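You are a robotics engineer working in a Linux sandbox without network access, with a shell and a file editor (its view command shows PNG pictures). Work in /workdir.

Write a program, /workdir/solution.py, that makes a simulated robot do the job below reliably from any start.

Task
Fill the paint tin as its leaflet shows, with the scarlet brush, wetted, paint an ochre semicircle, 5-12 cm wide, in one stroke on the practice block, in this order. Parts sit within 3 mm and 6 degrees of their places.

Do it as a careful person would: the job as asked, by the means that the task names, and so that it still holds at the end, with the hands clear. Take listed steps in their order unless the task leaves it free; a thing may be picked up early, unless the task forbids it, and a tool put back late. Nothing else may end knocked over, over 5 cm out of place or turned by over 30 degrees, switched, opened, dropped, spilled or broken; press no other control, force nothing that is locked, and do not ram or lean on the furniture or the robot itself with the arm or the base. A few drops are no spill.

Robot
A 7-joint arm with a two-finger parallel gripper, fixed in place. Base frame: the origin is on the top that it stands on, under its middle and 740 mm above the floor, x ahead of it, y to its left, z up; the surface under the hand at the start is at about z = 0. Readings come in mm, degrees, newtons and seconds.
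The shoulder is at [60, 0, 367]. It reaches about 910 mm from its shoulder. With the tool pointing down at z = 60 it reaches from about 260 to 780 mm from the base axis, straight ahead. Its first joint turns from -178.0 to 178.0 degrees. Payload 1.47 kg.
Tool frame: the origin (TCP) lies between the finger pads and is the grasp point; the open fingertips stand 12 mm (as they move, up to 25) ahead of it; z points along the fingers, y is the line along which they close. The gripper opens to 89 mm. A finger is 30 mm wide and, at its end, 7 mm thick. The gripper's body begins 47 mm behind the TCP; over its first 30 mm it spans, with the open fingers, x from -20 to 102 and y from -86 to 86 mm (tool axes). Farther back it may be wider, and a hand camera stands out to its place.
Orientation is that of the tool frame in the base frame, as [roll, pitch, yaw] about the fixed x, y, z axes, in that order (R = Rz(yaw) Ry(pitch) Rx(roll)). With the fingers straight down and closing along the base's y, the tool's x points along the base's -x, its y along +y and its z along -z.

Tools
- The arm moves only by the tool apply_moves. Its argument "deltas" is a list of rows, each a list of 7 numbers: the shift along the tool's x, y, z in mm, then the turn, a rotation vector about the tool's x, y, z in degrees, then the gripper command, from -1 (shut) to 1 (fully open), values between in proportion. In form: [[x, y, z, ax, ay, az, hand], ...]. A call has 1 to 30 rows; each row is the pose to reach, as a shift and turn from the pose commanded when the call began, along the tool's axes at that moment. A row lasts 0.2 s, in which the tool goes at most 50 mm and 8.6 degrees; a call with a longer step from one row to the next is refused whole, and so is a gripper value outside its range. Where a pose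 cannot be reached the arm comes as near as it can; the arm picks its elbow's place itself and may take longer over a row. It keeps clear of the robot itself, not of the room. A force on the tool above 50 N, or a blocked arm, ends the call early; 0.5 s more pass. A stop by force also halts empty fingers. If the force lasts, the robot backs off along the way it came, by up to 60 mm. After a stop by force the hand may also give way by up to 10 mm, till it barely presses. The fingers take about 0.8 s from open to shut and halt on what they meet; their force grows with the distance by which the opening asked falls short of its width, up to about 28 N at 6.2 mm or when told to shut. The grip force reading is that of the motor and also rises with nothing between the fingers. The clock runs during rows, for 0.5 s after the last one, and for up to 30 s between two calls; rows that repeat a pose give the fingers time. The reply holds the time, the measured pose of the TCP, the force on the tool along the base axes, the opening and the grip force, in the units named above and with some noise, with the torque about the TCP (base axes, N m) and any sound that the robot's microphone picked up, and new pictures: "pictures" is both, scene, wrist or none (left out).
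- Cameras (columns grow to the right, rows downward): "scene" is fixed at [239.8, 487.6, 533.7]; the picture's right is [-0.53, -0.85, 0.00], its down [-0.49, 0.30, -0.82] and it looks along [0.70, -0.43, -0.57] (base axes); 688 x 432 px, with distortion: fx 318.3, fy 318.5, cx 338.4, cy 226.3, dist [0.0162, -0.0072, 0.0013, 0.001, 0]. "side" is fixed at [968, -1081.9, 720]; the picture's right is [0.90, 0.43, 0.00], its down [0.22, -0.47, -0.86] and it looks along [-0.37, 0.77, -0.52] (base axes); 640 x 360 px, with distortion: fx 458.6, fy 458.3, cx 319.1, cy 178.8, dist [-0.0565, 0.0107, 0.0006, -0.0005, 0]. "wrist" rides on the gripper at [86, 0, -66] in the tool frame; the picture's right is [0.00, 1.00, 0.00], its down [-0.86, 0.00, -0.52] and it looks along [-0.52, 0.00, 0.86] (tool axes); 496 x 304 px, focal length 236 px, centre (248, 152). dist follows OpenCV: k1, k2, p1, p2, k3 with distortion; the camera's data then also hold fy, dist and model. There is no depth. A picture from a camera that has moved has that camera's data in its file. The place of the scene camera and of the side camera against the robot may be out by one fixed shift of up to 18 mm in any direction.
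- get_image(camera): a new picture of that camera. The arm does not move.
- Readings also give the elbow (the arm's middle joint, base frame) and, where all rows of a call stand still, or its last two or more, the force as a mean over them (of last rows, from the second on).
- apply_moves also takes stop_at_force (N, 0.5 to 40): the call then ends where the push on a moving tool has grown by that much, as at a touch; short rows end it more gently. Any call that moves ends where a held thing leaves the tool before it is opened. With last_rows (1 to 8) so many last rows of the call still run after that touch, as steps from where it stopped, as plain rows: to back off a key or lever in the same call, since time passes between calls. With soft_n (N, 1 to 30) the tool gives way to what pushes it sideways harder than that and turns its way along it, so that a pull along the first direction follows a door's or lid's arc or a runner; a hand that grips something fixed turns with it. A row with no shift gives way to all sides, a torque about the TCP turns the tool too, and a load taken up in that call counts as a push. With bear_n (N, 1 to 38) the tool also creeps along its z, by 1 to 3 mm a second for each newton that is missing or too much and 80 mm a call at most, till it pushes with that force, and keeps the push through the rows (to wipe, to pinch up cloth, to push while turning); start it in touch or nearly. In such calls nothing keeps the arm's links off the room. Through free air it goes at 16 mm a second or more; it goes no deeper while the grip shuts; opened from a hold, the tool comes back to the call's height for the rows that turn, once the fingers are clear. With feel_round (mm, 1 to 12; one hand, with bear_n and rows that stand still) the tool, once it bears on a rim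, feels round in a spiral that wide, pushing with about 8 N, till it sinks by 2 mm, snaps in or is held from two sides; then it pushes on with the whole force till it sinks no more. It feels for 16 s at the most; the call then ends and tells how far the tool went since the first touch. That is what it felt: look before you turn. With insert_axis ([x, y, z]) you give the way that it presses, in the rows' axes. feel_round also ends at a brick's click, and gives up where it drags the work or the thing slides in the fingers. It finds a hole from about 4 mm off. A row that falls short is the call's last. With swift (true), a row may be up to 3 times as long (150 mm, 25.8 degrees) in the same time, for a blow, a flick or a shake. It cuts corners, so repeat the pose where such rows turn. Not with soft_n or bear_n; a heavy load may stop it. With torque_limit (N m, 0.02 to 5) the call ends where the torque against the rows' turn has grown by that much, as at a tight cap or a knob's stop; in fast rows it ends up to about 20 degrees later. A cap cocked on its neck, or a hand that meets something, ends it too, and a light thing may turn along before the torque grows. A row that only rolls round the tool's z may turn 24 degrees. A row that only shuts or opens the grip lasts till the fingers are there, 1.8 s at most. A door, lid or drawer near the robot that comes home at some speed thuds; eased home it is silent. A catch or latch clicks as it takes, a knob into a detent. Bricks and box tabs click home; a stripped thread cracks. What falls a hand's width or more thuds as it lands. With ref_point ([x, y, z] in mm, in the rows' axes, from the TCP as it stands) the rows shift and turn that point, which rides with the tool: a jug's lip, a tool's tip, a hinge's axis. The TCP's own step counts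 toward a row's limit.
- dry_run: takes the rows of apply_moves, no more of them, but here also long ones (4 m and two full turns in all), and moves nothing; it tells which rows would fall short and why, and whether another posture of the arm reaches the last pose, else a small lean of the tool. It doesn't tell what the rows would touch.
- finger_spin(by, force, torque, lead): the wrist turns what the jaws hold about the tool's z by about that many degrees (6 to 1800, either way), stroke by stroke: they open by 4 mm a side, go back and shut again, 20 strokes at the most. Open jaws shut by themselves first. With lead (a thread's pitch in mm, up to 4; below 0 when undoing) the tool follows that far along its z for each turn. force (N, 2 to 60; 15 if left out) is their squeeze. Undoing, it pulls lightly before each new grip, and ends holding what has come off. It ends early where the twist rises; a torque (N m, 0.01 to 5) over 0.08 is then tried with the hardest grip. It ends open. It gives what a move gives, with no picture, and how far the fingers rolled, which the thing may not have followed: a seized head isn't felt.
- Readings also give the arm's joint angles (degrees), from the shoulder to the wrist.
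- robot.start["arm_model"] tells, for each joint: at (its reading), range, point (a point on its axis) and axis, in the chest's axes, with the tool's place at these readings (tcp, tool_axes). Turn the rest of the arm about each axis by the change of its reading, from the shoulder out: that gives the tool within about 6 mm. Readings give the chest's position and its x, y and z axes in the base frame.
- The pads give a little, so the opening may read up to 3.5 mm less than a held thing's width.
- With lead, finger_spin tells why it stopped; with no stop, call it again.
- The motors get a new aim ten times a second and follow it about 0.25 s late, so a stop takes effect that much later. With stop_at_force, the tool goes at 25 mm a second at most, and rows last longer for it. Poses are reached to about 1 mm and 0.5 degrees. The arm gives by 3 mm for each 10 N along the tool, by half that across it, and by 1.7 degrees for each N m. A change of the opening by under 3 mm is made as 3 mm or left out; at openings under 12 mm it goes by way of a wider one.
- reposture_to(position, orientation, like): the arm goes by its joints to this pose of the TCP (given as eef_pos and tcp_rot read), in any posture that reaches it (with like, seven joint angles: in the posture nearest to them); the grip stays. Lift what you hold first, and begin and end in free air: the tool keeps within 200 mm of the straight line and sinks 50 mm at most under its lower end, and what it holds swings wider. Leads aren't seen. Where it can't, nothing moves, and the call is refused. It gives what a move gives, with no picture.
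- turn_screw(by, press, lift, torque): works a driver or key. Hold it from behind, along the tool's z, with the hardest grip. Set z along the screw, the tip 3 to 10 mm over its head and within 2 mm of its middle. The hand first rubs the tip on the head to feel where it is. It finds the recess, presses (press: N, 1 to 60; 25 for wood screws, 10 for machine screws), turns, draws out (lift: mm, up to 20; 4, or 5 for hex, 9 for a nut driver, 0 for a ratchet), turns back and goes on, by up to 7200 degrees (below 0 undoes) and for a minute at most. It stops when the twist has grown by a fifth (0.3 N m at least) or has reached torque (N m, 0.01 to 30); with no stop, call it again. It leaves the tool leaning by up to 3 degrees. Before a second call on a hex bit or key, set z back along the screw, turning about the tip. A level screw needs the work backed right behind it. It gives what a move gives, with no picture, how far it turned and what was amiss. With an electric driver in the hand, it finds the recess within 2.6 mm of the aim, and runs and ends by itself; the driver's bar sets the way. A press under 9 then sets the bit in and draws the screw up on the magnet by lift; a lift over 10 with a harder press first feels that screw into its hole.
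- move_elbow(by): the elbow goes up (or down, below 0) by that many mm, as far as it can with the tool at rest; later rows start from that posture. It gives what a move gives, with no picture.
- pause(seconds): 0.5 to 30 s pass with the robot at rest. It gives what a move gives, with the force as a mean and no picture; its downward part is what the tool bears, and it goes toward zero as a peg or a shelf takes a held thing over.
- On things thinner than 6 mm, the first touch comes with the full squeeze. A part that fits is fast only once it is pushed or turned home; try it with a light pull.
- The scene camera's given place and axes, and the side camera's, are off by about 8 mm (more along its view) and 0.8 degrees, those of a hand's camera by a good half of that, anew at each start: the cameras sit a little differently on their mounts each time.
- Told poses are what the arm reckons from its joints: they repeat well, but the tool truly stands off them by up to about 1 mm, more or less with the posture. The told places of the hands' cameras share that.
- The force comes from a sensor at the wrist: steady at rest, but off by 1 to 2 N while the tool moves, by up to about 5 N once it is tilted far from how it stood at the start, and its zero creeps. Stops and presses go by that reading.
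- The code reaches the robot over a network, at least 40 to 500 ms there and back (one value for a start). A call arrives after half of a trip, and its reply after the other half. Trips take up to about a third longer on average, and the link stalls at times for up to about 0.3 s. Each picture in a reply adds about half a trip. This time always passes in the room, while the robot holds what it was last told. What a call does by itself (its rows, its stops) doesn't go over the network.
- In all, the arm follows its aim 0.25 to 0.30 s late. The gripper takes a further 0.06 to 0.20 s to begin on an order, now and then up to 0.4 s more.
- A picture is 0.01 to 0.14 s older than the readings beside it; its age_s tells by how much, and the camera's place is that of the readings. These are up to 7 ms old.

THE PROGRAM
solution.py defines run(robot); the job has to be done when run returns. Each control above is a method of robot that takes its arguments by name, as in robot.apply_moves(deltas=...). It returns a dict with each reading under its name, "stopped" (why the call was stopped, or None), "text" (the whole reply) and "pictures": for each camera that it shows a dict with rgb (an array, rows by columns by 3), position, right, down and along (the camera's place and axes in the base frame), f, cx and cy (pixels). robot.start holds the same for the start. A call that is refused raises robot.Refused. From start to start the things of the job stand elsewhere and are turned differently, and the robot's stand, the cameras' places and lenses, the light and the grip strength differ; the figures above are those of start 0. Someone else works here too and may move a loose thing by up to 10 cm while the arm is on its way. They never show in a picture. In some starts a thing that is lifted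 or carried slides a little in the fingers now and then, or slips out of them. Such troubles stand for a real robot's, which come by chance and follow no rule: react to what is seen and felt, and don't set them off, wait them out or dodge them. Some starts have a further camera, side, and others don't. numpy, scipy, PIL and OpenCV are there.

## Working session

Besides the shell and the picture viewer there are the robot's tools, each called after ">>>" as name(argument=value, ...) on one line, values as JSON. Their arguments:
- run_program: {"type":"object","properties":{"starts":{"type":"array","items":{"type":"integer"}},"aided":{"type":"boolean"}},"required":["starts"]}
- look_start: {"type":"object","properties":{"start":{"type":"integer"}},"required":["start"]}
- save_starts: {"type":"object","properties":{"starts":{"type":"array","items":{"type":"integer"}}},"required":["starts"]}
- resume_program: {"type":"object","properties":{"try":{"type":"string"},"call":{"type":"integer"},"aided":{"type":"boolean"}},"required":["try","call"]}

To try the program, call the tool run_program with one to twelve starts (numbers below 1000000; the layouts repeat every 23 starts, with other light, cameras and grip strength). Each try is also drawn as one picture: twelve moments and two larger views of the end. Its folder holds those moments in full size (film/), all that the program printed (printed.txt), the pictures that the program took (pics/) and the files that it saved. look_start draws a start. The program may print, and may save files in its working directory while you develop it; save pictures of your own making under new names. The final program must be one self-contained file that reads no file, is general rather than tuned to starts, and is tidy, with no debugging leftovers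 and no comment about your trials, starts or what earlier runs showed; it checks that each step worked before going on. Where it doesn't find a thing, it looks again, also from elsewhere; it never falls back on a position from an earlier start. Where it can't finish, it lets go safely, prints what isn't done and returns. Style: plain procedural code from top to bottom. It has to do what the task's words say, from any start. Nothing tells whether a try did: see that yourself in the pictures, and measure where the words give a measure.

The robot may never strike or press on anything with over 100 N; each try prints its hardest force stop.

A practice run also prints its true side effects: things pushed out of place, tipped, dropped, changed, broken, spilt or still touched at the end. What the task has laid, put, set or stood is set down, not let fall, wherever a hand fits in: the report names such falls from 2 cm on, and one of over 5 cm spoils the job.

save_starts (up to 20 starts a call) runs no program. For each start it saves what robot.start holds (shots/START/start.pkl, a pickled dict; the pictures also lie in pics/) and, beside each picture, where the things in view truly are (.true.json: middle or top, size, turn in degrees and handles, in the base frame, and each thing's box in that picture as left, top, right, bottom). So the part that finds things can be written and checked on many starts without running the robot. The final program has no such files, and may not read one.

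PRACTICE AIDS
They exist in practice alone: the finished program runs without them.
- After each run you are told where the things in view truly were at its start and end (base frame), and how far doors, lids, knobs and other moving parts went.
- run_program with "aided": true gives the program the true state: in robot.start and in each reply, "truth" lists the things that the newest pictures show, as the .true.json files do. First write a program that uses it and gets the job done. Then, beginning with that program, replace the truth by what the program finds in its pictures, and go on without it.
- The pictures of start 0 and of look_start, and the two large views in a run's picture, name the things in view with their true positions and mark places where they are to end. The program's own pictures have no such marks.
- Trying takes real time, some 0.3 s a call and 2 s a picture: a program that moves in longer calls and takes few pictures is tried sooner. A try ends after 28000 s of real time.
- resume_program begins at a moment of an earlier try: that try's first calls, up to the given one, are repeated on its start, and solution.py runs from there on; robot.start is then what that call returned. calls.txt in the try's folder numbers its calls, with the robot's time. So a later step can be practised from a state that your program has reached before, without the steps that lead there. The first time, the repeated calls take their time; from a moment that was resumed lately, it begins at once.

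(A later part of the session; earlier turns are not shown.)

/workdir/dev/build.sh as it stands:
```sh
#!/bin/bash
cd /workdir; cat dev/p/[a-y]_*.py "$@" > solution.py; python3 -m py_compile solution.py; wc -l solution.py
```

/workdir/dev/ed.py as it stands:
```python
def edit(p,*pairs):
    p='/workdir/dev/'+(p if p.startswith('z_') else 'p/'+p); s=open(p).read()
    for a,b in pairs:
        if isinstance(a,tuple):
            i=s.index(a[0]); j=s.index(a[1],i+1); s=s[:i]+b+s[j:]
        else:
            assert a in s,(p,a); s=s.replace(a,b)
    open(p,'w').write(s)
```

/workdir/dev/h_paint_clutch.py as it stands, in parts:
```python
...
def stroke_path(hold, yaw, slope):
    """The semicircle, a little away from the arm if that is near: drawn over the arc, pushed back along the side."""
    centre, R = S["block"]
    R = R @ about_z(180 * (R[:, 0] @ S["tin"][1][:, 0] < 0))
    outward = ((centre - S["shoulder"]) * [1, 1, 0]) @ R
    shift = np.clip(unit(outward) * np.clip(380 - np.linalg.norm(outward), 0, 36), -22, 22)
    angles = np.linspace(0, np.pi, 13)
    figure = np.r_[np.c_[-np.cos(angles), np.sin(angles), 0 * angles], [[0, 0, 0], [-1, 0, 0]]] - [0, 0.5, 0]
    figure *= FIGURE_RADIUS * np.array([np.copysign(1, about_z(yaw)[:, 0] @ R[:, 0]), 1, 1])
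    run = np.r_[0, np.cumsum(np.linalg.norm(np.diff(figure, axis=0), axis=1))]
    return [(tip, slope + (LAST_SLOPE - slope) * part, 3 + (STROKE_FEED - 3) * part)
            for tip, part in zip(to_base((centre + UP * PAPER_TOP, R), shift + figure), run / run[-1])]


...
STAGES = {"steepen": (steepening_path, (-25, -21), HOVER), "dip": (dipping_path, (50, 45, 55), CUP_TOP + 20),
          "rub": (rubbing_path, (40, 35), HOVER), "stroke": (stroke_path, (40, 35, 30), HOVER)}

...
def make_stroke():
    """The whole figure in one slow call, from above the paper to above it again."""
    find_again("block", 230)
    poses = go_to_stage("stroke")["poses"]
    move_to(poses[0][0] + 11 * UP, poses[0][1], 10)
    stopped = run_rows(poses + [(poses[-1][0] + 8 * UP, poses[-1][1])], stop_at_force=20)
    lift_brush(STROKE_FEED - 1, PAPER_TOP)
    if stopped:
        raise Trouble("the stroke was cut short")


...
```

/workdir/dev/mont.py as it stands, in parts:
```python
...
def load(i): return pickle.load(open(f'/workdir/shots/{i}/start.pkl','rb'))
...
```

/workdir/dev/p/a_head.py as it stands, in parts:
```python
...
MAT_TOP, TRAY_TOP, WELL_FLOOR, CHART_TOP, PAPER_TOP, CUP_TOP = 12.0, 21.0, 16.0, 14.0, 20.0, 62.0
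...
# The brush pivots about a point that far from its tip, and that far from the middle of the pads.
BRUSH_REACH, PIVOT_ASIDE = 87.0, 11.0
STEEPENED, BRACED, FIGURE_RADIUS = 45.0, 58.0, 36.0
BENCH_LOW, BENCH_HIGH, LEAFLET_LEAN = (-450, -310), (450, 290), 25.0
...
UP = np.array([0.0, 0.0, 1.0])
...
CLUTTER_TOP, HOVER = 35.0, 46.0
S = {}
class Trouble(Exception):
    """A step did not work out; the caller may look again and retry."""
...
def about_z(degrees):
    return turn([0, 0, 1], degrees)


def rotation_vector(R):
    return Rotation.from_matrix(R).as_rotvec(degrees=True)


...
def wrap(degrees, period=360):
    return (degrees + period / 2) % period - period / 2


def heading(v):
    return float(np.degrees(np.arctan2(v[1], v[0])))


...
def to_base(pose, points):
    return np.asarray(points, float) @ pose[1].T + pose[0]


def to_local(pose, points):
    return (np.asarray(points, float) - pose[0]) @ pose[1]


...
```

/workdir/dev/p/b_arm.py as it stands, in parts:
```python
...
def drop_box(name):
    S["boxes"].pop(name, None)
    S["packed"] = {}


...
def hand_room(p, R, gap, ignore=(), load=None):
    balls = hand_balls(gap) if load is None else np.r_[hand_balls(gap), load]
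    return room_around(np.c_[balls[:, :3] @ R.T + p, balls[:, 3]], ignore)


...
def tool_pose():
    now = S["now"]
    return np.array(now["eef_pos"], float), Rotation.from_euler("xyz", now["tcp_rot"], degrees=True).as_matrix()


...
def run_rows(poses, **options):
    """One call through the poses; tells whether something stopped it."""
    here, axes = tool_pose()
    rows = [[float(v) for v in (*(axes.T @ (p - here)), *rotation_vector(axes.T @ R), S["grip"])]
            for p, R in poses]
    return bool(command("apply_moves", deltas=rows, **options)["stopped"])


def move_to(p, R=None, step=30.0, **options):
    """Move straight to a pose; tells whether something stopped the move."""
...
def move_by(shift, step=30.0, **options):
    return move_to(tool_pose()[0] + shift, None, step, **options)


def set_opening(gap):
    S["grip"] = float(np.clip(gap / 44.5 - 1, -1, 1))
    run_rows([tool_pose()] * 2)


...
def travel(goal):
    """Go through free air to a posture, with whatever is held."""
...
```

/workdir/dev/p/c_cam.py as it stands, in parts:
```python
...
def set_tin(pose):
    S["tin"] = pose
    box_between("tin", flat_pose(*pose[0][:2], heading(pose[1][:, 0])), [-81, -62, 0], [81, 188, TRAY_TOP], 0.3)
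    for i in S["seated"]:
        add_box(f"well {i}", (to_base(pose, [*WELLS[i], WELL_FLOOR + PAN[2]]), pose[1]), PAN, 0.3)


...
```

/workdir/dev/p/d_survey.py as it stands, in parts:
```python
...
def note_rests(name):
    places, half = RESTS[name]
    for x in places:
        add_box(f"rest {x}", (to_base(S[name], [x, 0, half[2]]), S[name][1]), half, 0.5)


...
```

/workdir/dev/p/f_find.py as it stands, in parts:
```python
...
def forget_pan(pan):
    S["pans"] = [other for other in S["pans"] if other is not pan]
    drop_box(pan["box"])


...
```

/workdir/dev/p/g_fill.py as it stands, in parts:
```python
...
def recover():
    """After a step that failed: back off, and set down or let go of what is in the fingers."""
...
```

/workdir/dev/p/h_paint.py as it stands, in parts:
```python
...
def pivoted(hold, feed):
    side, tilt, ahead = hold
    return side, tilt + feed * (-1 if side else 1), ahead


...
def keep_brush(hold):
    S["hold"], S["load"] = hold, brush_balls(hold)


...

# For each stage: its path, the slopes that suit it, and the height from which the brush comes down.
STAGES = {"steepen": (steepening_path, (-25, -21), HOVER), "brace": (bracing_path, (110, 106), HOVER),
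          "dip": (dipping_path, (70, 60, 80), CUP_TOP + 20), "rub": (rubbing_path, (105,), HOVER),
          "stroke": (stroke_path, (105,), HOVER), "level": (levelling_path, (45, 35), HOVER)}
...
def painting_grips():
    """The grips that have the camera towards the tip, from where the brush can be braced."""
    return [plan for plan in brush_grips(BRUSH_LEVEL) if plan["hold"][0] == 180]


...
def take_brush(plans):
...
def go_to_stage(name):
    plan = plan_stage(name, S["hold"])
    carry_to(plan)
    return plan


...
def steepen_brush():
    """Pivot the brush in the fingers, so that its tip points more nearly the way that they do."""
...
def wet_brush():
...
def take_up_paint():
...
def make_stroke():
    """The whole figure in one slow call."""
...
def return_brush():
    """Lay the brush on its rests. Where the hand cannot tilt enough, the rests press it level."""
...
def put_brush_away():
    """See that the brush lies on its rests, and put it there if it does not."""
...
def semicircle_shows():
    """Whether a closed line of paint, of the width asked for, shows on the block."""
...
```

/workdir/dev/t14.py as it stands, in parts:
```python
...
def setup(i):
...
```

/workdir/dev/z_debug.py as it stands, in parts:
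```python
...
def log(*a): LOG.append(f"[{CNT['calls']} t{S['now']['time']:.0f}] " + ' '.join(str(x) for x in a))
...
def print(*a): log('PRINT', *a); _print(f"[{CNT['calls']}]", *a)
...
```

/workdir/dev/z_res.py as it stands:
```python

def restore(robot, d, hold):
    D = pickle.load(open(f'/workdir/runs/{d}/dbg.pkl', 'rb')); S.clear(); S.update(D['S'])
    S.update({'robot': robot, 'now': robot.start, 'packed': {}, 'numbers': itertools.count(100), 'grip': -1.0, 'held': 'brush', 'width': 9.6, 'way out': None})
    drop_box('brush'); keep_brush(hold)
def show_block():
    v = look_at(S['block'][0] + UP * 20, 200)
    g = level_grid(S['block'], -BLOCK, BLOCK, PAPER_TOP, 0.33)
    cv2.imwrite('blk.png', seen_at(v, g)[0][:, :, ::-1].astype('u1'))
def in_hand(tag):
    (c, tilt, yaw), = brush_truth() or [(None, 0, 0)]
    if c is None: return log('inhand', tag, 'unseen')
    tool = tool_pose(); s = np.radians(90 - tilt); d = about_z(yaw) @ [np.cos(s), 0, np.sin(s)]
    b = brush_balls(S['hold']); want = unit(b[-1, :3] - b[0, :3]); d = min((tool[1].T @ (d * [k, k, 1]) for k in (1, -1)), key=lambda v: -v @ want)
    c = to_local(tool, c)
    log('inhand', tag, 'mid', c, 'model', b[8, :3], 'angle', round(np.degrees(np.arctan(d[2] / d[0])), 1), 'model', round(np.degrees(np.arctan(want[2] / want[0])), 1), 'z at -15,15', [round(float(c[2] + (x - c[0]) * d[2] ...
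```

View /workdir/v/a.png

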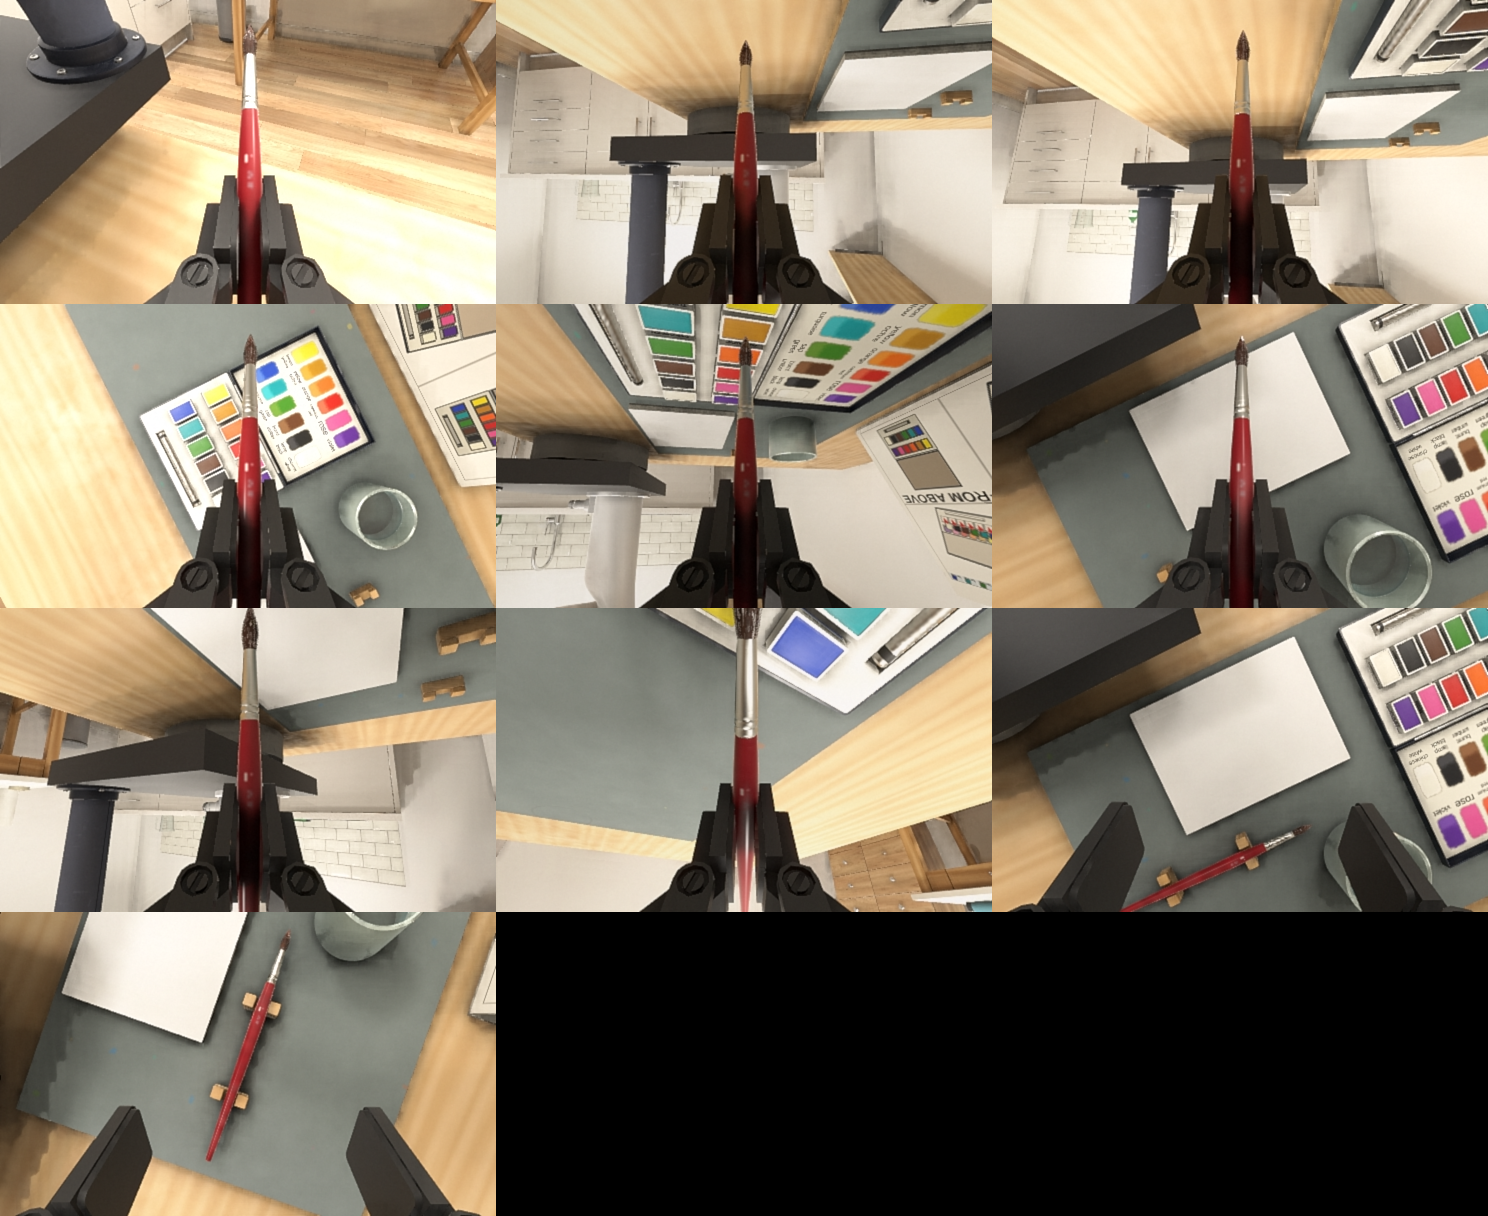

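```bash
cd /workdir
cp dev/p/h_paint.py dev/h_paint_stop.py; cp dev/h_paint_clutch.py dev/p/h_paint.py; cat > /tmp/e1.py <<'E'
exec(open('/workdir/dev/ed.py').read())
edit('a_head.py',('STEEPENED, BRACED, FIGURE_RADIUS = 45.0, 58.0, 36.0','RUB_FEED, STROKE_FEED, LAST_SLOPE, FIGURE_RADIUS = 6.0, 64.0, 20.0, 33.0'),
 ('BRUSH_REACH, PIVOT_ASIDE = 87.0, 11.0','BRUSH_REACH, PIVOT_ASIDE = 83.0, 15.0'))
edit('h_paint.py',
(('    angles = np.linspace(0, np.pi, 13)','# For each stage'),'''    angles = np.linspace(0, np.pi, 10)
    figure = np.r_[np.c_[-np.cos(angles), np.sin(angles), 0 * angles], [[0, 0, 0], [-1, 0, 0]]] - [0, 0.5, 0]
    figure *= FIGURE_RADIUS * np.array([np.copysign(1, about_z(yaw)[:, 0] @ R[:, 0]), 1, 1])
    run = np.r_[0, np.cumsum(np.linalg.norm(np.diff(figure, axis=0), axis=1))]
    tips = to_base((centre + UP * PAPER_TOP, R), shift + figure)
    return [(tips[0], slope, feed) for feed in (-6, -3, 0)] + [
        (tip, slope + (LAST_SLOPE - slope) * part, 3 + (STROKE_FEED - 3) * part) for tip, part in zip(tips, run / run[-1])]


'''),
('(stroke_path, (40, 35, 30), HOVER)','(stroke_path, (45, 40), HOVER)'),
('''    move_to(poses[0][0] + 11 * UP, poses[0][1], 10)
    stopped = run_rows(poses + [(poses[-1][0] + 8 * UP, poses[-1][1])], stop_at_force=20)''','''    move_to(*poses[0], 6)
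    stopped = run_rows(poses[1:] + [(poses[-1][0] + 8 * UP, poses[-1][1])], stop_at_force=20)'''))
E
python3 /tmp/e1.py; dev/build.sh dev/z_debug.py; cat > dev/t17.py <<'E'
__name__='x'; exec(open('dev/t14.py').read())
for i in map(int,sys.argv[1:]):
    setup(i); t=time.time()
    for p in list(S['pans']): forget_pan(p)
    S['seated']=set(range(12)); set_tin(S['tin']); drop_box('tube'); note_rests('brush'); S['brush home']=S['brush']; out=[]
    try:
        plans=painting_grips()
        if not plans: raise Trouble('no grips')
        plan=min(plans,key=lambda p:p["cost"]); out.append(f"hold {np.round(plan['hold']).tolist()} j4 {plan['hover'][3]:.0f}"); set_opening(30); travel(plan['hover']); drop_box('brush'); set_opening(10); S['width']=0; keep_brush(plan['hold'])
        steepen_brush(); out.append(f"steep {to_local(S['tin'],S['free place']).round()[:2]}")
        for n in list(STAGES)[1:]:
            p=go_to_stage(n); out.append(f"{n} y{wrap(p['yaw']-heading(S['tin'][1][:,0])):.0f} s{p['slope']} c{p['cost']:.0f}")
            if n=='stroke': out.append(f"room {min(hand_room(*x,10,('clutter',)) for x in p['poses']):.0f} step {max(np.linalg.norm(rotation_vector(a[1].T@b[1])) for a,b in zip(p['poses'],p['poses'][1:])):.1f} {max(np.linalg.norm(a[0]-b[0]) for a,b in zip(p['poses'],p['poses'][1:])):.0f}"); run_rows(p['poses'])
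            keep_brush(pivoted(S['hold'],{'dip':0,'rub':6,'stroke':STROKE_FEED-1}[n]))
        move_by(UP*25); return_brush(); out.append(f"ret {np.degrees(np.arccos(-tool_pose()[1][2,2])):.0f} of {S['hold'][1]}")
    except Trouble as e: out.append(str(e))
    print(i,round(time.time()-t),' | '.join(out))
E
(python3 dev/t17.py 0 1 3 4 6 8 9 10 > /tmp/a.txt 2>&1 &  python3 dev/t17.py 11 12 14 15 16 18 19 20 > /tmp/b.txt 2>&1; wait); cat /tmp/a.txt /tmp/b.txt
```

```text
2096 solution.py
0 19 hold [180.0, -19.0, 13.0] j4 65 | steep [ 100. -145.] | dip y-95 s50 c4 | rub y-15 s40 c1 | stroke y-75 s45 c16 | room 18 step 7.0 34 | ret 21 of -24.0
1 15 hold [180.0, -22.0, 13.0] j4 58 | steep [ 100. -145.] | dip y-80 s50 c6 | rub y-20 s40 c1 | stroke y-80 s45 c14 | room 18 step 7.0 34 | ret 21 of -24.0
3 23 hold [180.0, 0.0, 13.0] j4 167 | steep [ -40. -145.] | dip y90 s50 c4 | rub y110 s40 c1 | stroke y50 s45 c23 | room 18 step 7.0 33 | ret 21 of -24.0
4 21 hold [180.0, 0.0, 13.0] j4 165 | steep [  20. -145.] | dip y91 s50 c4 | rub y111 s40 c1 | stroke y31 s45 c18 | room 19 step 7.0 33 | ret 21 of -24.0
6 22 hold [180.0, 0.0, 13.0] j4 162 | steep [320. 175.] | dip y-6 s50 c6 | rub y-26 s40 c1 | stroke y54 s45 c23 | room 18 step 7.0 33 | ret 21 of -24.0
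8 22 hold [180.0, 0.0, 13.0] j4 165 | steep [280. 175.] | dip y-84 s50 c4 | rub y-24 s40 c1 | stroke y56 s45 c23 | room 18 step 7.0 33 | ret 21 of -24.0
9 20 hold [180.0, 0.0, 13.0] j4 170 | steep [ -60. -145.] | dip y90 s50 c6 | rub y110 s40 c1 | stroke y50 s40 c46 | room 17 step 8.0 34 | ret 21 of -24.0
10 25 hold [180.0, 0.0, 13.0] j4 166 | steep [  60. -145.] | dip y96 s50 c5 | rub y116 s40 c1 | stroke y-84 s45 c12 | room 18 step 7.0 34 | ret 21 of -24.0
11 22 hold [180.0, 0.0, 13.0] j4 166 | steep [280. 175.] | dip y-85 s50 c4 | rub y-25 s40 c1 | stroke y55 s45 c25 | room 18 step 7.0 33 | ret 21 of -24.0
12 15 hold [180.0, -22.0, 13.0] j4 59 | steep [ 100. -145.] | dip y-175 s50 c4 | rub y-155 s40 c0 | stroke y-75 s45 c16 | room 18 step 7.0 34 | ret 21 of -24.0
14 22 hold [180.0, 0.0, 13.0] j4 164 | steep [280. 175.] | dip y90 s50 c4 | rub y110 s40 c1 | stroke y30 s45 c18 | room 19 step 7.0 33 | ret 21 of -24.0
15 21 hold [180.0, 0.0, 13.0] j4 165 | steep [280. 175.] | dip y89 s50 c4 | rub y109 s40 c1 | stroke y49 s45 c22 | room 18 step 7.0 33 | ret 21 of -24.0
16 21 hold [180.0, 0.0, 13.0] j4 170 | steep [ -60. -145.] | dip y90 s50 c6 | rub y110 s40 c1 | stroke y50 s40 c46 | room 17 step 8.0 34 | ret 21 of -24.0
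18 10 hold [180.0, -22.0, 13.0] j4 46 | steep [ 100. -145.] | dip y-180 s50 c3 | rub y-140 s40 c0 | stroke y-60 s45 c18 | room 18 step 7.0 33 | ret 21 of -24.0
19 21 hold [180.0, 0.0, 13.0] j4 169 | steep [ -20. -145.] | dip y92 s50 c4 | rub y112 s40 c1 | stroke y52 s45 c24 | room 18 step 7.0 33 | ret 21 of -24.0
20 24 hold [180.0, 0.0, 13.0] j4 164 | steep [280. 175.] | dip y95 s50 c5 | rub y95 s40 c2 | stroke y35 s45 c21 | room 19 step 7.0 33 | ret 21 of -24.0
```

```bash
cd /workdir && cat > dev/z_e.py <<'E'

VAR = {}
_sp = stroke_path
def test_path(hold, yaw, slope):
    path = _sp(hold, yaw, slope); tips = np.array([p[0] for p in path]); local = to_local(S['block'], tips)
    mid = (local.max(axis=0) + local.min(axis=0))[:2] / 2
    d = S['block'][1] @ [*(np.array(VAR['at']) - mid), 0]
    return [(p[0] + d, *p[1:]) for p in path]
STAGES['stroke'] = (test_path, (45, 40, 35), HOVER)
def _run(robot):
    restore(robot, RUN, (180, 45, 13.2)); first = True
    for at in [(-42, 30), (-42, -30), (42, 30), (42, -30)]:
        VAR.update(at=at)
        try:
            if not first:
                put_brush_away(); take_brush(painting_grips()); steepen_brush()
            first = False
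            in_hand('steep'); wet_brush(); take_up_paint(); in_hand('rubbed'); make_stroke(); in_hand('stroked'); return_brush()
        except Trouble as e: log('X', e); recover()
    semicircle_shows()
RUN = '028_start4'
E
dev/build.sh dev/z_debug.py dev/z_res.py dev/z_e.py
```

```text
2133 solution.py
```

>>> resume_program(try="028_start4", call=452, aided=true)

```text
start 4: the program ran to its end; ended at 1355 s after 87 calls; force stops 0; side effects: none; picture: runs/030_start4/film.png
truly, at the start (base frame, mm): studio paint tin middle [227.0, 415.0, 17.0], turned -91.0 degrees; lemon yellow whole pan middle [150.0, 785.0, 18.0], turned 30.0 degrees; yellow ochre whole pan middle [212.0, 551.0, 18.0], turned 108.0 degrees; orange whole pan middle [431.0, 302.0, 18.0], turned -9.0 degrees; cadmium red whole pan middle [276.0, 562.0, 18.0], turned 91.0 degrees; rose whole pan middle [147.0, 558.0, 18.0], turned 40.0 degrees; violet whole pan middle [253.0, 784.0, 18.0], turned -153.0 degrees; cobalt blue whole pan middle [416.0, 664.0, 18.0], turned 107.0 degrees; turquoise whole pan middle [130.0, 707.0, 10.0], turned 166.0 degrees; sap green whole pan middle [244.0, 687.0, 18.0], turned 178.0 degrees; burnt umber whole pan middle [224.0, 600.0, 18.0], turned -64.0 degrees; lamp black whole pan middle [131.0, 502.0, 12.0], turned -51.0 degrees; chinese white whole pan middle [447.0, 559.0, 18.0], turned -12.0 degrees; travel brush tube middle [380.0, 613.0, 24.0], turned -91.0 degrees; scarlet brush middle [313.0, 139.0, 27.0], turned 89.0 degrees; practice block middle [214.0, 210.0, 16.0], turned -91.0 degrees
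truly, at the end (base frame, mm): studio paint tin middle [227.0, 415.0, 17.0], turned -91.0 degrees; lemon yellow whole pan middle [264.0, 474.0, 22.0], turned 89.0 degrees; yellow ochre whole pan middle [263.0, 451.0, 22.0], turned 89.0 degrees; orange whole pan middle [263.0, 426.0, 22.0], turned 90.0 degrees; cadmium red whole pan middle [263.0, 402.0, 22.0], turned -91.0 degrees; rose whole pan middle [263.0, 379.0, 22.0], turned -91.0 degrees; violet whole pan middle [262.0, 355.0, 22.0], turned -91.0 degrees; cobalt blue whole pan middle [218.0, 474.0, 22.0], turned 89.0 degrees; turquoise whole pan middle [218.0, 451.0, 22.0], turned 89.0 degrees; sap green whole pan middle [217.0, 427.0, 22.0], turned -91.0 degrees; burnt umber whole pan middle [217.0, 403.0, 22.0], turned 89.0 degrees; lamp black whole pan middle [217.0, 380.0, 22.0], turned -91.0 degrees; chinese white whole pan middle [216.0, 355.0, 22.0], turned 90.0 degrees; travel brush tube middle [181.0, 414.0, 20.0], turned -91.0 degrees; scarlet brush middle [313.0, 137.0, 27.0], turned 89.0 degrees; practice block middle [214.0, 210.0, 16.0], turned -91.0 degrees
truly, parts that move: studio paint tin lid turns from 0 (shut) to 180 (open) degrees: 180 at the start, 180 to 180 on the way, 180 at the end
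real 369 cpu 73 calls 81 looks 9
```

```bash
cd /workdir && cut -c1-200 runs/030_start4/log.txt | grep -v "down err\|^.*rows False" ; python3 -c "
import cv2
cv2.imwrite('v/a.png',cv2.resize(cv2.imread('runs/030_start4/blk.png')[::-1],None,fx=2,fy=2))"
```

```text
[0 t1066] inhand steep mid [2.3 0.2 0.1] model [3.  0.  1.2] angle 45.6 model 45.0 z at -15,15 [-17.7, 13.0] 9.7
[2 t1072] stage dip 0 50 4 [  38.   10.   -1.  137.   -6.   29. -138.] [180.0, 45.0, 13.2]
[9 t1089] stage rub 20 40 1 [  59.   34.    1.  106.    2.   42. -143.] [180.0, 45.0, 13.2]
[11 t1095] touch -0.57 [0.2, 0.6, -1.3] 9.7
[15 t1114] inhand rubbed mid [ 1.  -0.5  2.3] model [1.7 0.  2.6] angle 37.4 model 38.5 z at -15,15 [-10.0, 12.9] 9.7
[18 t1120] found block [204.6 -10.1   0. ] -90.8 v1 | practice block d[-0.6 -0.6 16. ] tilt 0 yaw -91.0
[19 t1126] stage stroke 260 45 14 [ 54.  -7.   0. 170.  -1.  17. -26.] [180.0, 38.5, 13.2]
[22 t1138] inhand stroked mid [-3.5  0.5 15.2] model [-0.5  0.  20.3] angle -21.3 model -24.5 z at -15,15 [19.7, 8.0] 9.7
[25 t1148] touch -1.58 [1.6, 1.0, -1.1] 9.7
[30 t1158] found brush [274.2  89.3   0. ] -90.8 v2 | scarlet brush d[-0.1 -2.7 27. ] tilt 91 yaw 89.0
[30 t1158] take_brush TROUBLE no way to hold the brush
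[30 t1158] X no way to hold the brush
[34 t1184] found brush [276.7  89.3   0. ] -90.8 v3 | scarlet brush d[-0.1 -0.2 27. ] tilt 91 yaw 89.0
[37 t1213] refine brush 0.62 [ 1.5 -0.   0. ]
[41 t1221] took 9.7 27.0
[41 t1221] brush grip [180.0, 0.0, 13.2] [ 26.   9.   2. 164.  -1.   7. -60.]
[43 t1227] stage steepen 20 -25 64 [  86.   13.    4.  144.   38.   38. -143.] [180.0, 0.0, 13.2]
[46 t1237] inhand steep mid [ 3.3 -0.3  1.4] model [3.  0.  1.2] angle 46.5 model 45.0 z at -15,15 [-17.9, 13.7] 9.7
[48 t1243] stage dip 0 50 4 [  38.   10.   -1.  137.   -6.   29. -138.] [180.0, 45.0, 13.2]
[55 t1260] stage rub 20 40 1 [  59.   34.    1.  106.    2.   42. -143.] [180.0, 45.0, 13.2]
[57 t1266] touch 1.68 [1.0, 0.8, -0.7] 9.7
[61 t1285] inhand rubbed mid [ 1.7 -0.1  2.4] model [2.1 0.  2.2] angle 39.9 model 40.5 z at -15,15 [-11.5, 13.6] 9.7
[64 t1291] found block [204.2  -9.2  -0. ] -89.8 v6 | practice block d[-1.6 -1.1 16. ] tilt 0 yaw -91.0
[65 t1295] stage stroke 320 45 29 [  34.   -5.   -0.  168.    5.   17. -110.] [180.0, 40.5, 13.2]
[68 t1308] inhand stroked mid [-2.1  0.2 15.2] model [-0.7  0.  19.7] angle -19.1 model -22.5 z at -15,15 [19.6, 9.2] 9.7
[71 t1317] touch -0.84 [2.1, 1.5, -1.4] 9.7
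[76 t1327] found brush [275.3  90.2  -0. ] -90.8 v7 | scarlet brush d[-1.1 -1.7 27. ] tilt 91 yaw 89.0
[76 t1327] take_brush TROUBLE no way to hold the brush
[76 t1327] X no way to hold the brush
[81 t1355] found block [205.2 -10.2  -0. ] -90.8 v8 | practice block d[-0.6 -0.1 16. ] tilt 0 yaw -91.0
[81 t1355] painted False v8
```

View /workdir/v/a.png

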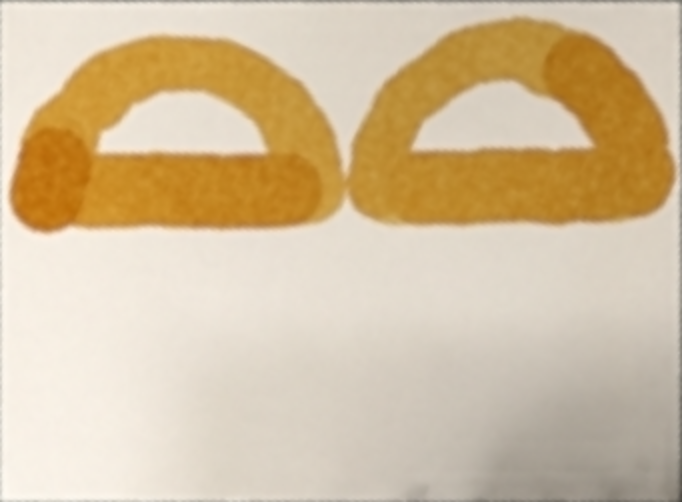

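```bash
cd /workdir; awk '{n=substr($1,2)+0} n>=465 && n<=510' runs/028_start18/log.txt | cut -c1-210; echo ======; awk '{n=substr($1,2)+0} n>=112 && n<=250' runs/028_start22/log.txt | grep -v "down err\| tin True" | cut -c1-210
```

```text
[466 t994] tin True [506.5 238.5   0.1] -0.17 v119
[466 t994] sits 11 True [0.1 0.2 0. ] | chinese white  d[-1.  -0.3  0.4] tilt 0 yaw -180.0
[470 t1001] tube v120 (array([-195.4,  146.7,   -0.1]), 4.7, np.float64(30.8)) | travel brush t d[-3.6 -1.7 27. ] tilt 6 yaw 6.0
[473 t1005] tube v121 (array([-195. ,  146.4,   -0.1]), 5.5, np.float64(31.1)) | travel brush t d[-4.  -1.5 27. ] tilt 6 yaw 6.0
[475 t1009]   down err(tool) [-0.2  0.   0.8] rot [-0.  -0.1 -0.2] 
[477 t1012] take TROUBLE the fingers did not shut on the thing
[477 t1012] PRINT Trying again: the fingers did not shut on the thing
[483 t1021] tube v122 (array([-194.9,  147.6,   -0.1]), 4.5, np.float64(31.0)) | travel brush t d[-4.  -1.6 27. ] tilt 9 yaw 4.0
[485 t1024]   down err(tool) [-0.2  0.5  0.7] rot [0.3 0.  0.2] 
[487 t1028] take TROUBLE the fingers did not shut on the thing
[487 t1028] PRINT Trying again: the fingers did not shut on the thing
[493 t1036] tube v123 (array([-198.4,  150.4,   -0.1]), -0.8, np.float64(24.1)) | travel brush t d[-0.6 -1.4 24. ] tilt 27 yaw 0.0
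[496 t1040] tube v124 (array([-198.2,  150.2,   -0.1]), -0.1, np.float64(24.4)) | travel brush t d[-0.8 -1.3 24. ] tilt 27 yaw 0.0
[498 t1043]   down err(tool) [ 0.5 -0.1  0.2] rot [ 0.2  0.2 -0. ] 
[500 t1047] took 8.8 22.2
[503 t1052] tin True [506.6 238.6   0.1] -0.19 v125
[505 t1059]   down err(tool) [-0.1  0.7 -3.1] rot [-0.1  0.3  0. ] stopped
[505 t1059] touch -0.9 [0.7, 0.0, -0.2] 8.8
[509 t1064] tin True [506.6 238.5   0.1] -0.17 v126
[509 t1064] tube v126 (array([ -0.3, -46.7,  -0.1]), -0.3, np.float64(20.2)) | travel brush t d[-1.1 -0.9 21. ] tilt 30 yaw 0.0
======
[118 t258] examine [-318.  -107.5   14. ] v42 (None, 91, -175) | lamp black who d[ 0.1 -0.5 -0.2] tilt 90 yaw -91.0
[120 t261] examine [-294.   -38.5   14. ] v43 (9, 0, 131) | burnt umber wh d[-1.2 -0.5  0.5] tilt 0 yaw -49.0
[120 t261] bearings [ 2.  -2.3  1.4 -0.4 -0.4  0.2] [array([205., -10.]), array([150., 140.]), array([-198.5,  151. ]), array([277.5,  89. ])]
[120 t261] turning 0 0 ([90.0, 0.0, 0.0, -4.0, 3.8], 0.0, np.float64(33.0), np.float64(3.6), array([ 31.,   3.,  -0., 173.,  -0.,   4., -51.]))
[123 t271] check_pan 0 v44 -9.2 | lemon yellow w d[-0.2 -0.4  0.5] tilt 0 yaw 171.0
[127 t279] took 19.3 27.6
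[128 t281] STOPPED reposture_to the held thing left the tool; the commanded pose is now the measured one
[128 t281] travel TROUBLE something stopped the arm on its way
[128 t281] set_aside TROUBLE something stopped the arm on its way
[128 t281] PRINT Trying again: something stopped the arm on its way
[138 t304] examine [ -73.1 -123.6   73.1] v48 (11, 82, -170) | lemon yellow w d[ 0.6 -0.6  0.1] tilt 90 yaw -164.0
[140 t309] turning 3 91 ([180.0, -50.0, 0.0, 8.0, -5.2], -20.0, np.float64(37.0), np.float64(24.5), array([  -5.,   32.,    6.,  123.,   34.,   58., -153.]))
[143 t314] check_pan 3 v50 162.2 | rose whole pan d[ 0.9 -0.4 -0. ] tilt 90 yaw -51.0
[147 t322] took 30.0 27.9
[153 t339] touch -1.1 [-0.2, -0.1, 0.4] 30.0
[155 t342] aside [ -19.8 -144.8   -0.1]
[157 t347] examine [ -19.8 -144.8   -0.1] v51 (4, 0, 39) | rose whole pan d[-0.8  0.   0.5] tilt 0 yaw -141.0
[157 t347] turning None 91 ([0.0, 50.0, -12.0, -12.0, 2.2], 10.0, np.float64(37.0), np.float64(23.9), array([  6.,   9.,   5., 165.,  50.,  45.,  22.]))
[162 t362] check_pan None v52 -174.6 | lamp black who d[ 0.1 -0.5 -0.2] tilt 90 yaw -91.0
[166 t370] take TROUBLE the fingers did not shut on the thing
[176 t392] examine [-317.  -108.9   10.1] v55 (None, 91, 142) | lamp black who d[-0.7 -0.3  0. ] tilt 90 yaw -63.0
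[178 t396] PRINT Trying again: the fingers did not shut on the thing
[180 t400] turning None 91 ([180.0, -30.0, 24.0, 12.0, 2.2], 0.0, np.float64(37.0), np.float64(36.7), array([  -7.,   31.,    8.,  147.,   33.,   64., -162.]))
[184 t414] check_pan None v57 141.8 | lamp black who d[-0.7 -0.3  0. ] tilt 90 yaw -63.0
[188 t422] take TROUBLE the fingers did not shut on the thing
[199 t443] examine [-316.2 -108.     9.9] v60 (None, 91, 158) | lamp black who d[-0.2  0.1  0.1] tilt 90 yaw -62.0
[201 t447] PRINT Trying again: the fingers did not shut on the thing
[203 t450] turning None 91 ([180.0, -70.0, 12.0, -4.0, -3.8], -40.0, np.float64(37.0), np.float64(34.8), array([  28.,   -1.,    0.,  172.,   43.,   30., -134.]))
[206 t464] check_pan None v62 158.3 | lamp black who d[-0.2  0.1  0.1] tilt 90 yaw -62.0
[210 t472] took 30.8 27.6
[217 t488] touch 0.28 [-0.1, -0.9, 0.9] 30.8
[219 t491] aside [-139.8   75.2   11.9]
[222 t497] examine [-139.8   75.2   11.9] v63 (10, 0, 36) | lamp black who d[-0.8 -0.2  0.5] tilt 0 yaw -144.0
[222 t497] turning 11 82 ([180.0, -70.0, 0.0, -8.0, 3.0], -40.0, np.float64(44.0), np.float64(8.2), array([ 15.,  14.,   2., 163.,  -2.,  -8.,   3.]))
[226 t506] check_pan 11 v64 -169.9 | lemon yellow w d[ 0.6 -0.6  0.1] tilt 90 yaw -164.0
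[230 t514] took 30.0 27.8
[237 t530] touch 1.99 [0.3, 0.1, 0.5] 30.0
[239 t533] aside [ -99.8 -144.8   -0.1]
```

```bash
cd /workdir && cat > dev/moved.py <<'E'
import pickle,sys,numpy as np
for d in sys.argv[1:]:
    V=pickle.load(open(f'/workdir/runs/{d}/dbg.pkl','rb'))['views']; last={}
    for k,v in enumerate(V):
        for n,t in v['truth'].items():
            c=np.array(t['centre'],float)
            if n in last and (np.linalg.norm(c-last[n][0])>2.5) and not ('pan' in n and abs(c[2]-22)<1.1):
                print(d,f'v{k} call {v["call"]}',n[:14],last[n][0],'->',c,t['tilt'],t['yaw'])
            last[n]=(c,)
E
python3 dev/moved.py 028_start18 028_start4 028_start22; grep -n "check_pan\|sits" runs/028_start18/log.txt | cut -c1-120 | tail -14
```

```text
028_start18 v52 call 145 lemon yellow w [273. 193.  18.] -> [446. 274.  51.] 0 180.0
028_start18 v59 call 179 yellow ochre w [137. 220.  18.] -> [266. 253.  18.] 0 -136.0
028_start18 v61 call 188 yellow ochre w [266. 253.  18.] -> [470. 274.  51.] 1 -1.0
028_start18 v64 call 202 orange whole p [385. 371.  18.] -> [493. 274.  52.] 0 180.0
028_start18 v64 call 202 travel brush t [305. 388.  24.] -> [307. 384.  27.] 5 6.0
028_start18 v67 call 228 rose whole pan [402. 134.  10.] -> [385.  93.   6.] 0 20.0
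028_start18 v71 call 244 cadmium red wh [136. 275.  18.] -> [518. 274.  52.] 0 0.0
028_start18 v74 call 260 rose whole pan [385.  93.   6.] -> [540. 274.  51.] 0 0.0
028_start18 v77 call 276 violet whole p [336. 213.  18.] -> [564. 274.  51.] 0 180.0
028_start18 v80 call 295 cobalt blue wh [110. 341.  18.] -> [394. 275.  18.] 0 -31.0
028_start18 v85 call 310 cobalt blue wh [394. 275.  18.] -> [445. 229.  52.] 0 0.0
028_start18 v88 call 329 turquoise whol [352. -43.   6.] -> [466. 215.  27.] 0 6.0
028_start18 v98 call 362 turquoise whol [466. 215.  27.] -> [365. 233.  18.] 0 5.0
028_start18 v100 call 371 turquoise whol [365. 233.  18.] -> [469. 228.  51.] 0 180.0
028_start18 v103 call 385 sap green whol [671.  99.   6.] -> [494. 228.  51.] 1 179.0
028_start18 v106 call 405 burnt umber wh [461. 127.   6.] -> [485.  94.   6.] 0 -23.0
028_start18 v110 call 418 burnt umber wh [485.  94.   6.] -> [518. 228.  50.] 0 180.0
028_start18 v113 call 438 lamp black who [211. 155.  18.] -> [365. 214.  18.] 0 40.0
028_start18 v115 call 447 lamp black who [365. 214.  18.] -> [542. 228.  51.] 1 0.0
028_start18 v118 call 461 chinese white  [329. 351.  18.] -> [566. 228.  51.] 1 -180.0
028_start18 v123 call 493 travel brush t [308. 385.  27.] -> [308. 388.  24.] 27 0.0
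028_start18 v125 call 503 travel brush t [308. 388.  24.] -> [505. 191.  50.] 26 0.0
028_start18 v126 call 509 travel brush t [505. 191.  50.] -> [505. 191.  21.] 30 0.0
028_start18 v131 call 542 scarlet brush [780. 327.  27.] -> [462. 259. 218.] 74 -148.0
028_start18 v132 call 551 scarlet brush [462. 259. 218.] -> [665. 211. 144.] 82 -161.0
028_start18 v133 call 566 scarlet brush [665. 211. 144.] -> [783. 326.  27.] 91 177.0
028_start4 v46 call 123 lemon yellow w [150. 785.  18.] -> [190. 706.  18.] 0 30.0
028_start4 v49 call 148 turquoise whol [130. 707.  10.] -> [ 85. 597.   6.] 0 79.0
028_start4 v55 call 174 lemon yellow w [190. 706.  18.] -> [ 65. 539.   6.] 0 120.0
028_start4 v57 call 183 lemon yellow w [ 65. 539.   6.] -> [264. 473.  51.] 0 89.0
028_start4 v60 call 197 yellow ochre w [212. 551.  18.] -> [264. 451.  51.] 0 89.0
028_start4 v63 call 215 orange whole p [431. 302.  18.] -> [263. 426.  51.] 0 90.0
028_start4 v66 call 229 cadmium red wh [276. 562.  18.] -> [263. 401.  52.] 0 -91.0
028_start4 v69 call 243 rose whole pan [147. 558.  18.] -> [263. 379.  52.] 1 -91.0
028_start4 v72 call 272 violet whole p [253. 784.  18.] -> [284. 554.  18.] 0 162.0
028_start4 v74 call 282 violet whole p [284. 554.  18.] -> [263. 354.  52.] 0 -91.0
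028_start4 v77 call 305 cobalt blue wh [416. 664.  18.] -> [284. 555.  18.] 0 61.0
028_start4 v79 call 314 cobalt blue wh [284. 555.  18.] -> [218. 474.  52.] 0 89.0
028_start4 v82 call 328 turquoise whol [ 85. 597.   6.] -> [218. 451.  52.] 0 89.0
028_start4 v85 call 346 sap green whol [244. 687.  18.] -> [217. 427.  52.] 0 -91.0
028_start4 v88 call 362 burnt umber wh [224. 600.  18.] -> [218. 402.  52.] 0 89.0
028_start4 v91 call 382 lamp black who [131. 502.  12.] -> [ 83. 477.   6.] 0 -5.0
028_start4 v93 call 391 lamp black who [ 83. 477.   6.] -> [217. 379.  52.] 0 -91.0
028_start4 v96 call 408 chinese white  [447. 559.  18.] -> [216. 354.  51.] 0 90.0
028_start4 v99 call 425 travel brush t [380. 613.  24.] -> [181. 414.  50.] 9 -91.0
028_start4 v100 call 431 travel brush t [181. 414.  50.] -> [181. 414.  20.] 9 -91.0
028_start4 v105 call 460 scarlet brush [313. 139.  27.] -> [332. 397. 221.] 74 -17.0
028_start4 v106 call 470 scarlet brush [332. 397. 221.] -> [262. 187. 148.] 83 -25.0
028_start4 v107 call 482 scarlet brush [262. 187. 148.] -> [313. 136.  27.] 91 88.0
028_start22 v45 call 132 lemon yellow w [270. 127.   6.] -> [397. 110.  10.] 90 -164.0
028_start22 v51 call 157 rose whole pan [425. 123.  10.] -> [470.  85.   6.] 0 -141.0
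028_start22 v63 call 222 lamp black who [175. 123.  10.] -> [356. 305.  18.] 0 -144.0
028_start22 v65 call 244 lemon yellow w [397. 110.  10.] -> [391.  86.  10.] 142 17.0
028_start22 v75 call 291 lemon yellow w [391.  86.  10.] -> [392.  85.   6.] 180 17.0
028_start22 v75 call 291 chinese white  [280. 297.  18.] -> [291. 326.  18.] 0 -117.0
028_start22 v80 call 325 lemon yellow w [392.  85.   6.] -> [389.  86.  10.] 90 -162.0
028_start22 v84 call 350 lemon yellow w [389.  86.  10.] -> [391.  85.   6.] 0 -117.0
028_start22 v86 call 359 lemon yellow w [391.  85.   6.] -> [432. 266.  52.] 0 0.0
028_start22 v89 call 383 yellow ochre w [269. -20.   6.] -> [371.  86.   6.] 0 55.0
028_start22 v91 call 392 yellow ochre w [371.  86.   6.] -> [455. 266.  52.] 0 179.0
028_start22 v94 call 416 orange whole p [465. 478.   6.] -> [252. 265.  18.] 0 -52.0
028_start22 v96 call 425 orange whole p [252. 265.  18.] -> [479. 266.  53.] 0 180.0
028_start22 v99 call 441 cadmium red wh [118. 281.  18.] -> [503. 267.  49.] 0 0.0
028_start22 v102 call 455 rose whole pan [470.  85.   6.] -> [526. 266.  51.] 1 -180.0
028_start22 v105 call 470 violet whole p [330. 237.  18.] -> [551. 266.  51.] 0 180.0
028_start22 v108 call 486 cobalt blue wh [208. 376.  18.] -> [431. 220.  52.] 0 0.0
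028_start22 v111 call 505 turquoise whol [165. 243.  18.] -> [455. 220.  51.] 0 0.0
028_start22 v114 call 522 sap green whol [308. 178.  18.] -> [478. 220.  51.] 0 180.0
028_start22 v117 call 543 burnt umber wh [197. 191.  18.] -> [266. 209.  18.] 0 -50.0
028_start22 v122 call 559 burnt umber wh [266. 209.  18.] -> [502. 220.  51.] 0 0.0
028_start22 v125 call 573 lamp black who [356. 305.  18.] -> [525. 221.  52.] 0 180.0
028_start22 v128 call 588 chinese white  [291. 326.  18.] -> [549. 220.  52.] 0 180.0
028_start22 v131 call 604 travel brush t [290. 380.  24.] -> [489. 184.  50.] 7 0.0
028_start22 v132 call 610 travel brush t [489. 184.  50.] -> [488. 184.  20.] 9 0.0
028_start22 v137 call 639 scarlet brush [765. 320.  27.] -> [534. 258. 216.] 75 -26.0
028_start22 v138 call 648 scarlet brush [534. 258. 216.] -> [653. 206. 143.] 82 -161.0
028_start22 v139 call 663 scarlet brush [653. 206. 143.] -> [764. 319.  27.] 91 178.0
100:[319 t673] check_pan 7 v87 44.6 | turquoise whol d[-1.7  0.9  0.5] tilt 0 yaw -135.0
110:[351 t743] check_pan 7 v97 5.2 | turquoise whol d[-1.7 -0.4  0.5] tilt 0 yaw 6.0
117:[365 t773] check_pan 7 v99 4.7 | turquoise whol d[-1.3 -0.8  0.5] tilt 0 yaw 5.0
124:[376 t797] sits 7 True [ 0.7 -0.2 -0. ] | turquoise whol d[-2.  -0.6  0.4] tilt 0 yaw 180.0
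125:[379 t803] check_pan 8 v102 15.7 | sap green whol d[-1.4 -0.1  0.5] tilt 0 yaw 16.0
132:[390 t827] sits 8 True [ 0.8 -0.   0. ] | sap green whol d[-1.2 -0.7  0.4] tilt 0 yaw 180.0
134:[393 t836] check_pan 9 v105 157.0 | burnt umber wh d[-1.8  0.6  0.5] tilt 0 yaw -23.0
141:[412 t880] check_pan 9 v109 156.5 | burnt umber wh d[-2.4  0.2  0.5] tilt 0 yaw -23.0
148:[423 t904] sits 9 True [0.3 0.4 0. ] | burnt umber wh d[-1.4 -0.2  0.7] tilt 0 yaw 180.0
150:[427 t914] check_pan 10 v112 84.4 | lamp black who d[-0.9 -0.9  0.5] tilt 0 yaw 84.0
157:[441 t944] check_pan 10 v114 39.7 | lamp black who d[-1.8  0.1  0.5] tilt 0 yaw 40.0
164:[452 t966] sits 10 True [0.2 0.4 0. ] | lamp black who d[-1.1 -0.3  0.7] tilt 0 yaw 0.0
165:[455 t971] check_pan 11 v117 66.4 | chinese white  d[-1.3 -0.5  0.5] tilt 0 yaw -114.0
172:[466 t994] sits 11 True [0.1 0.2 0. ] | chinese white  d[-1.  -0.3  0.4] tilt 0 yaw -180.0
```

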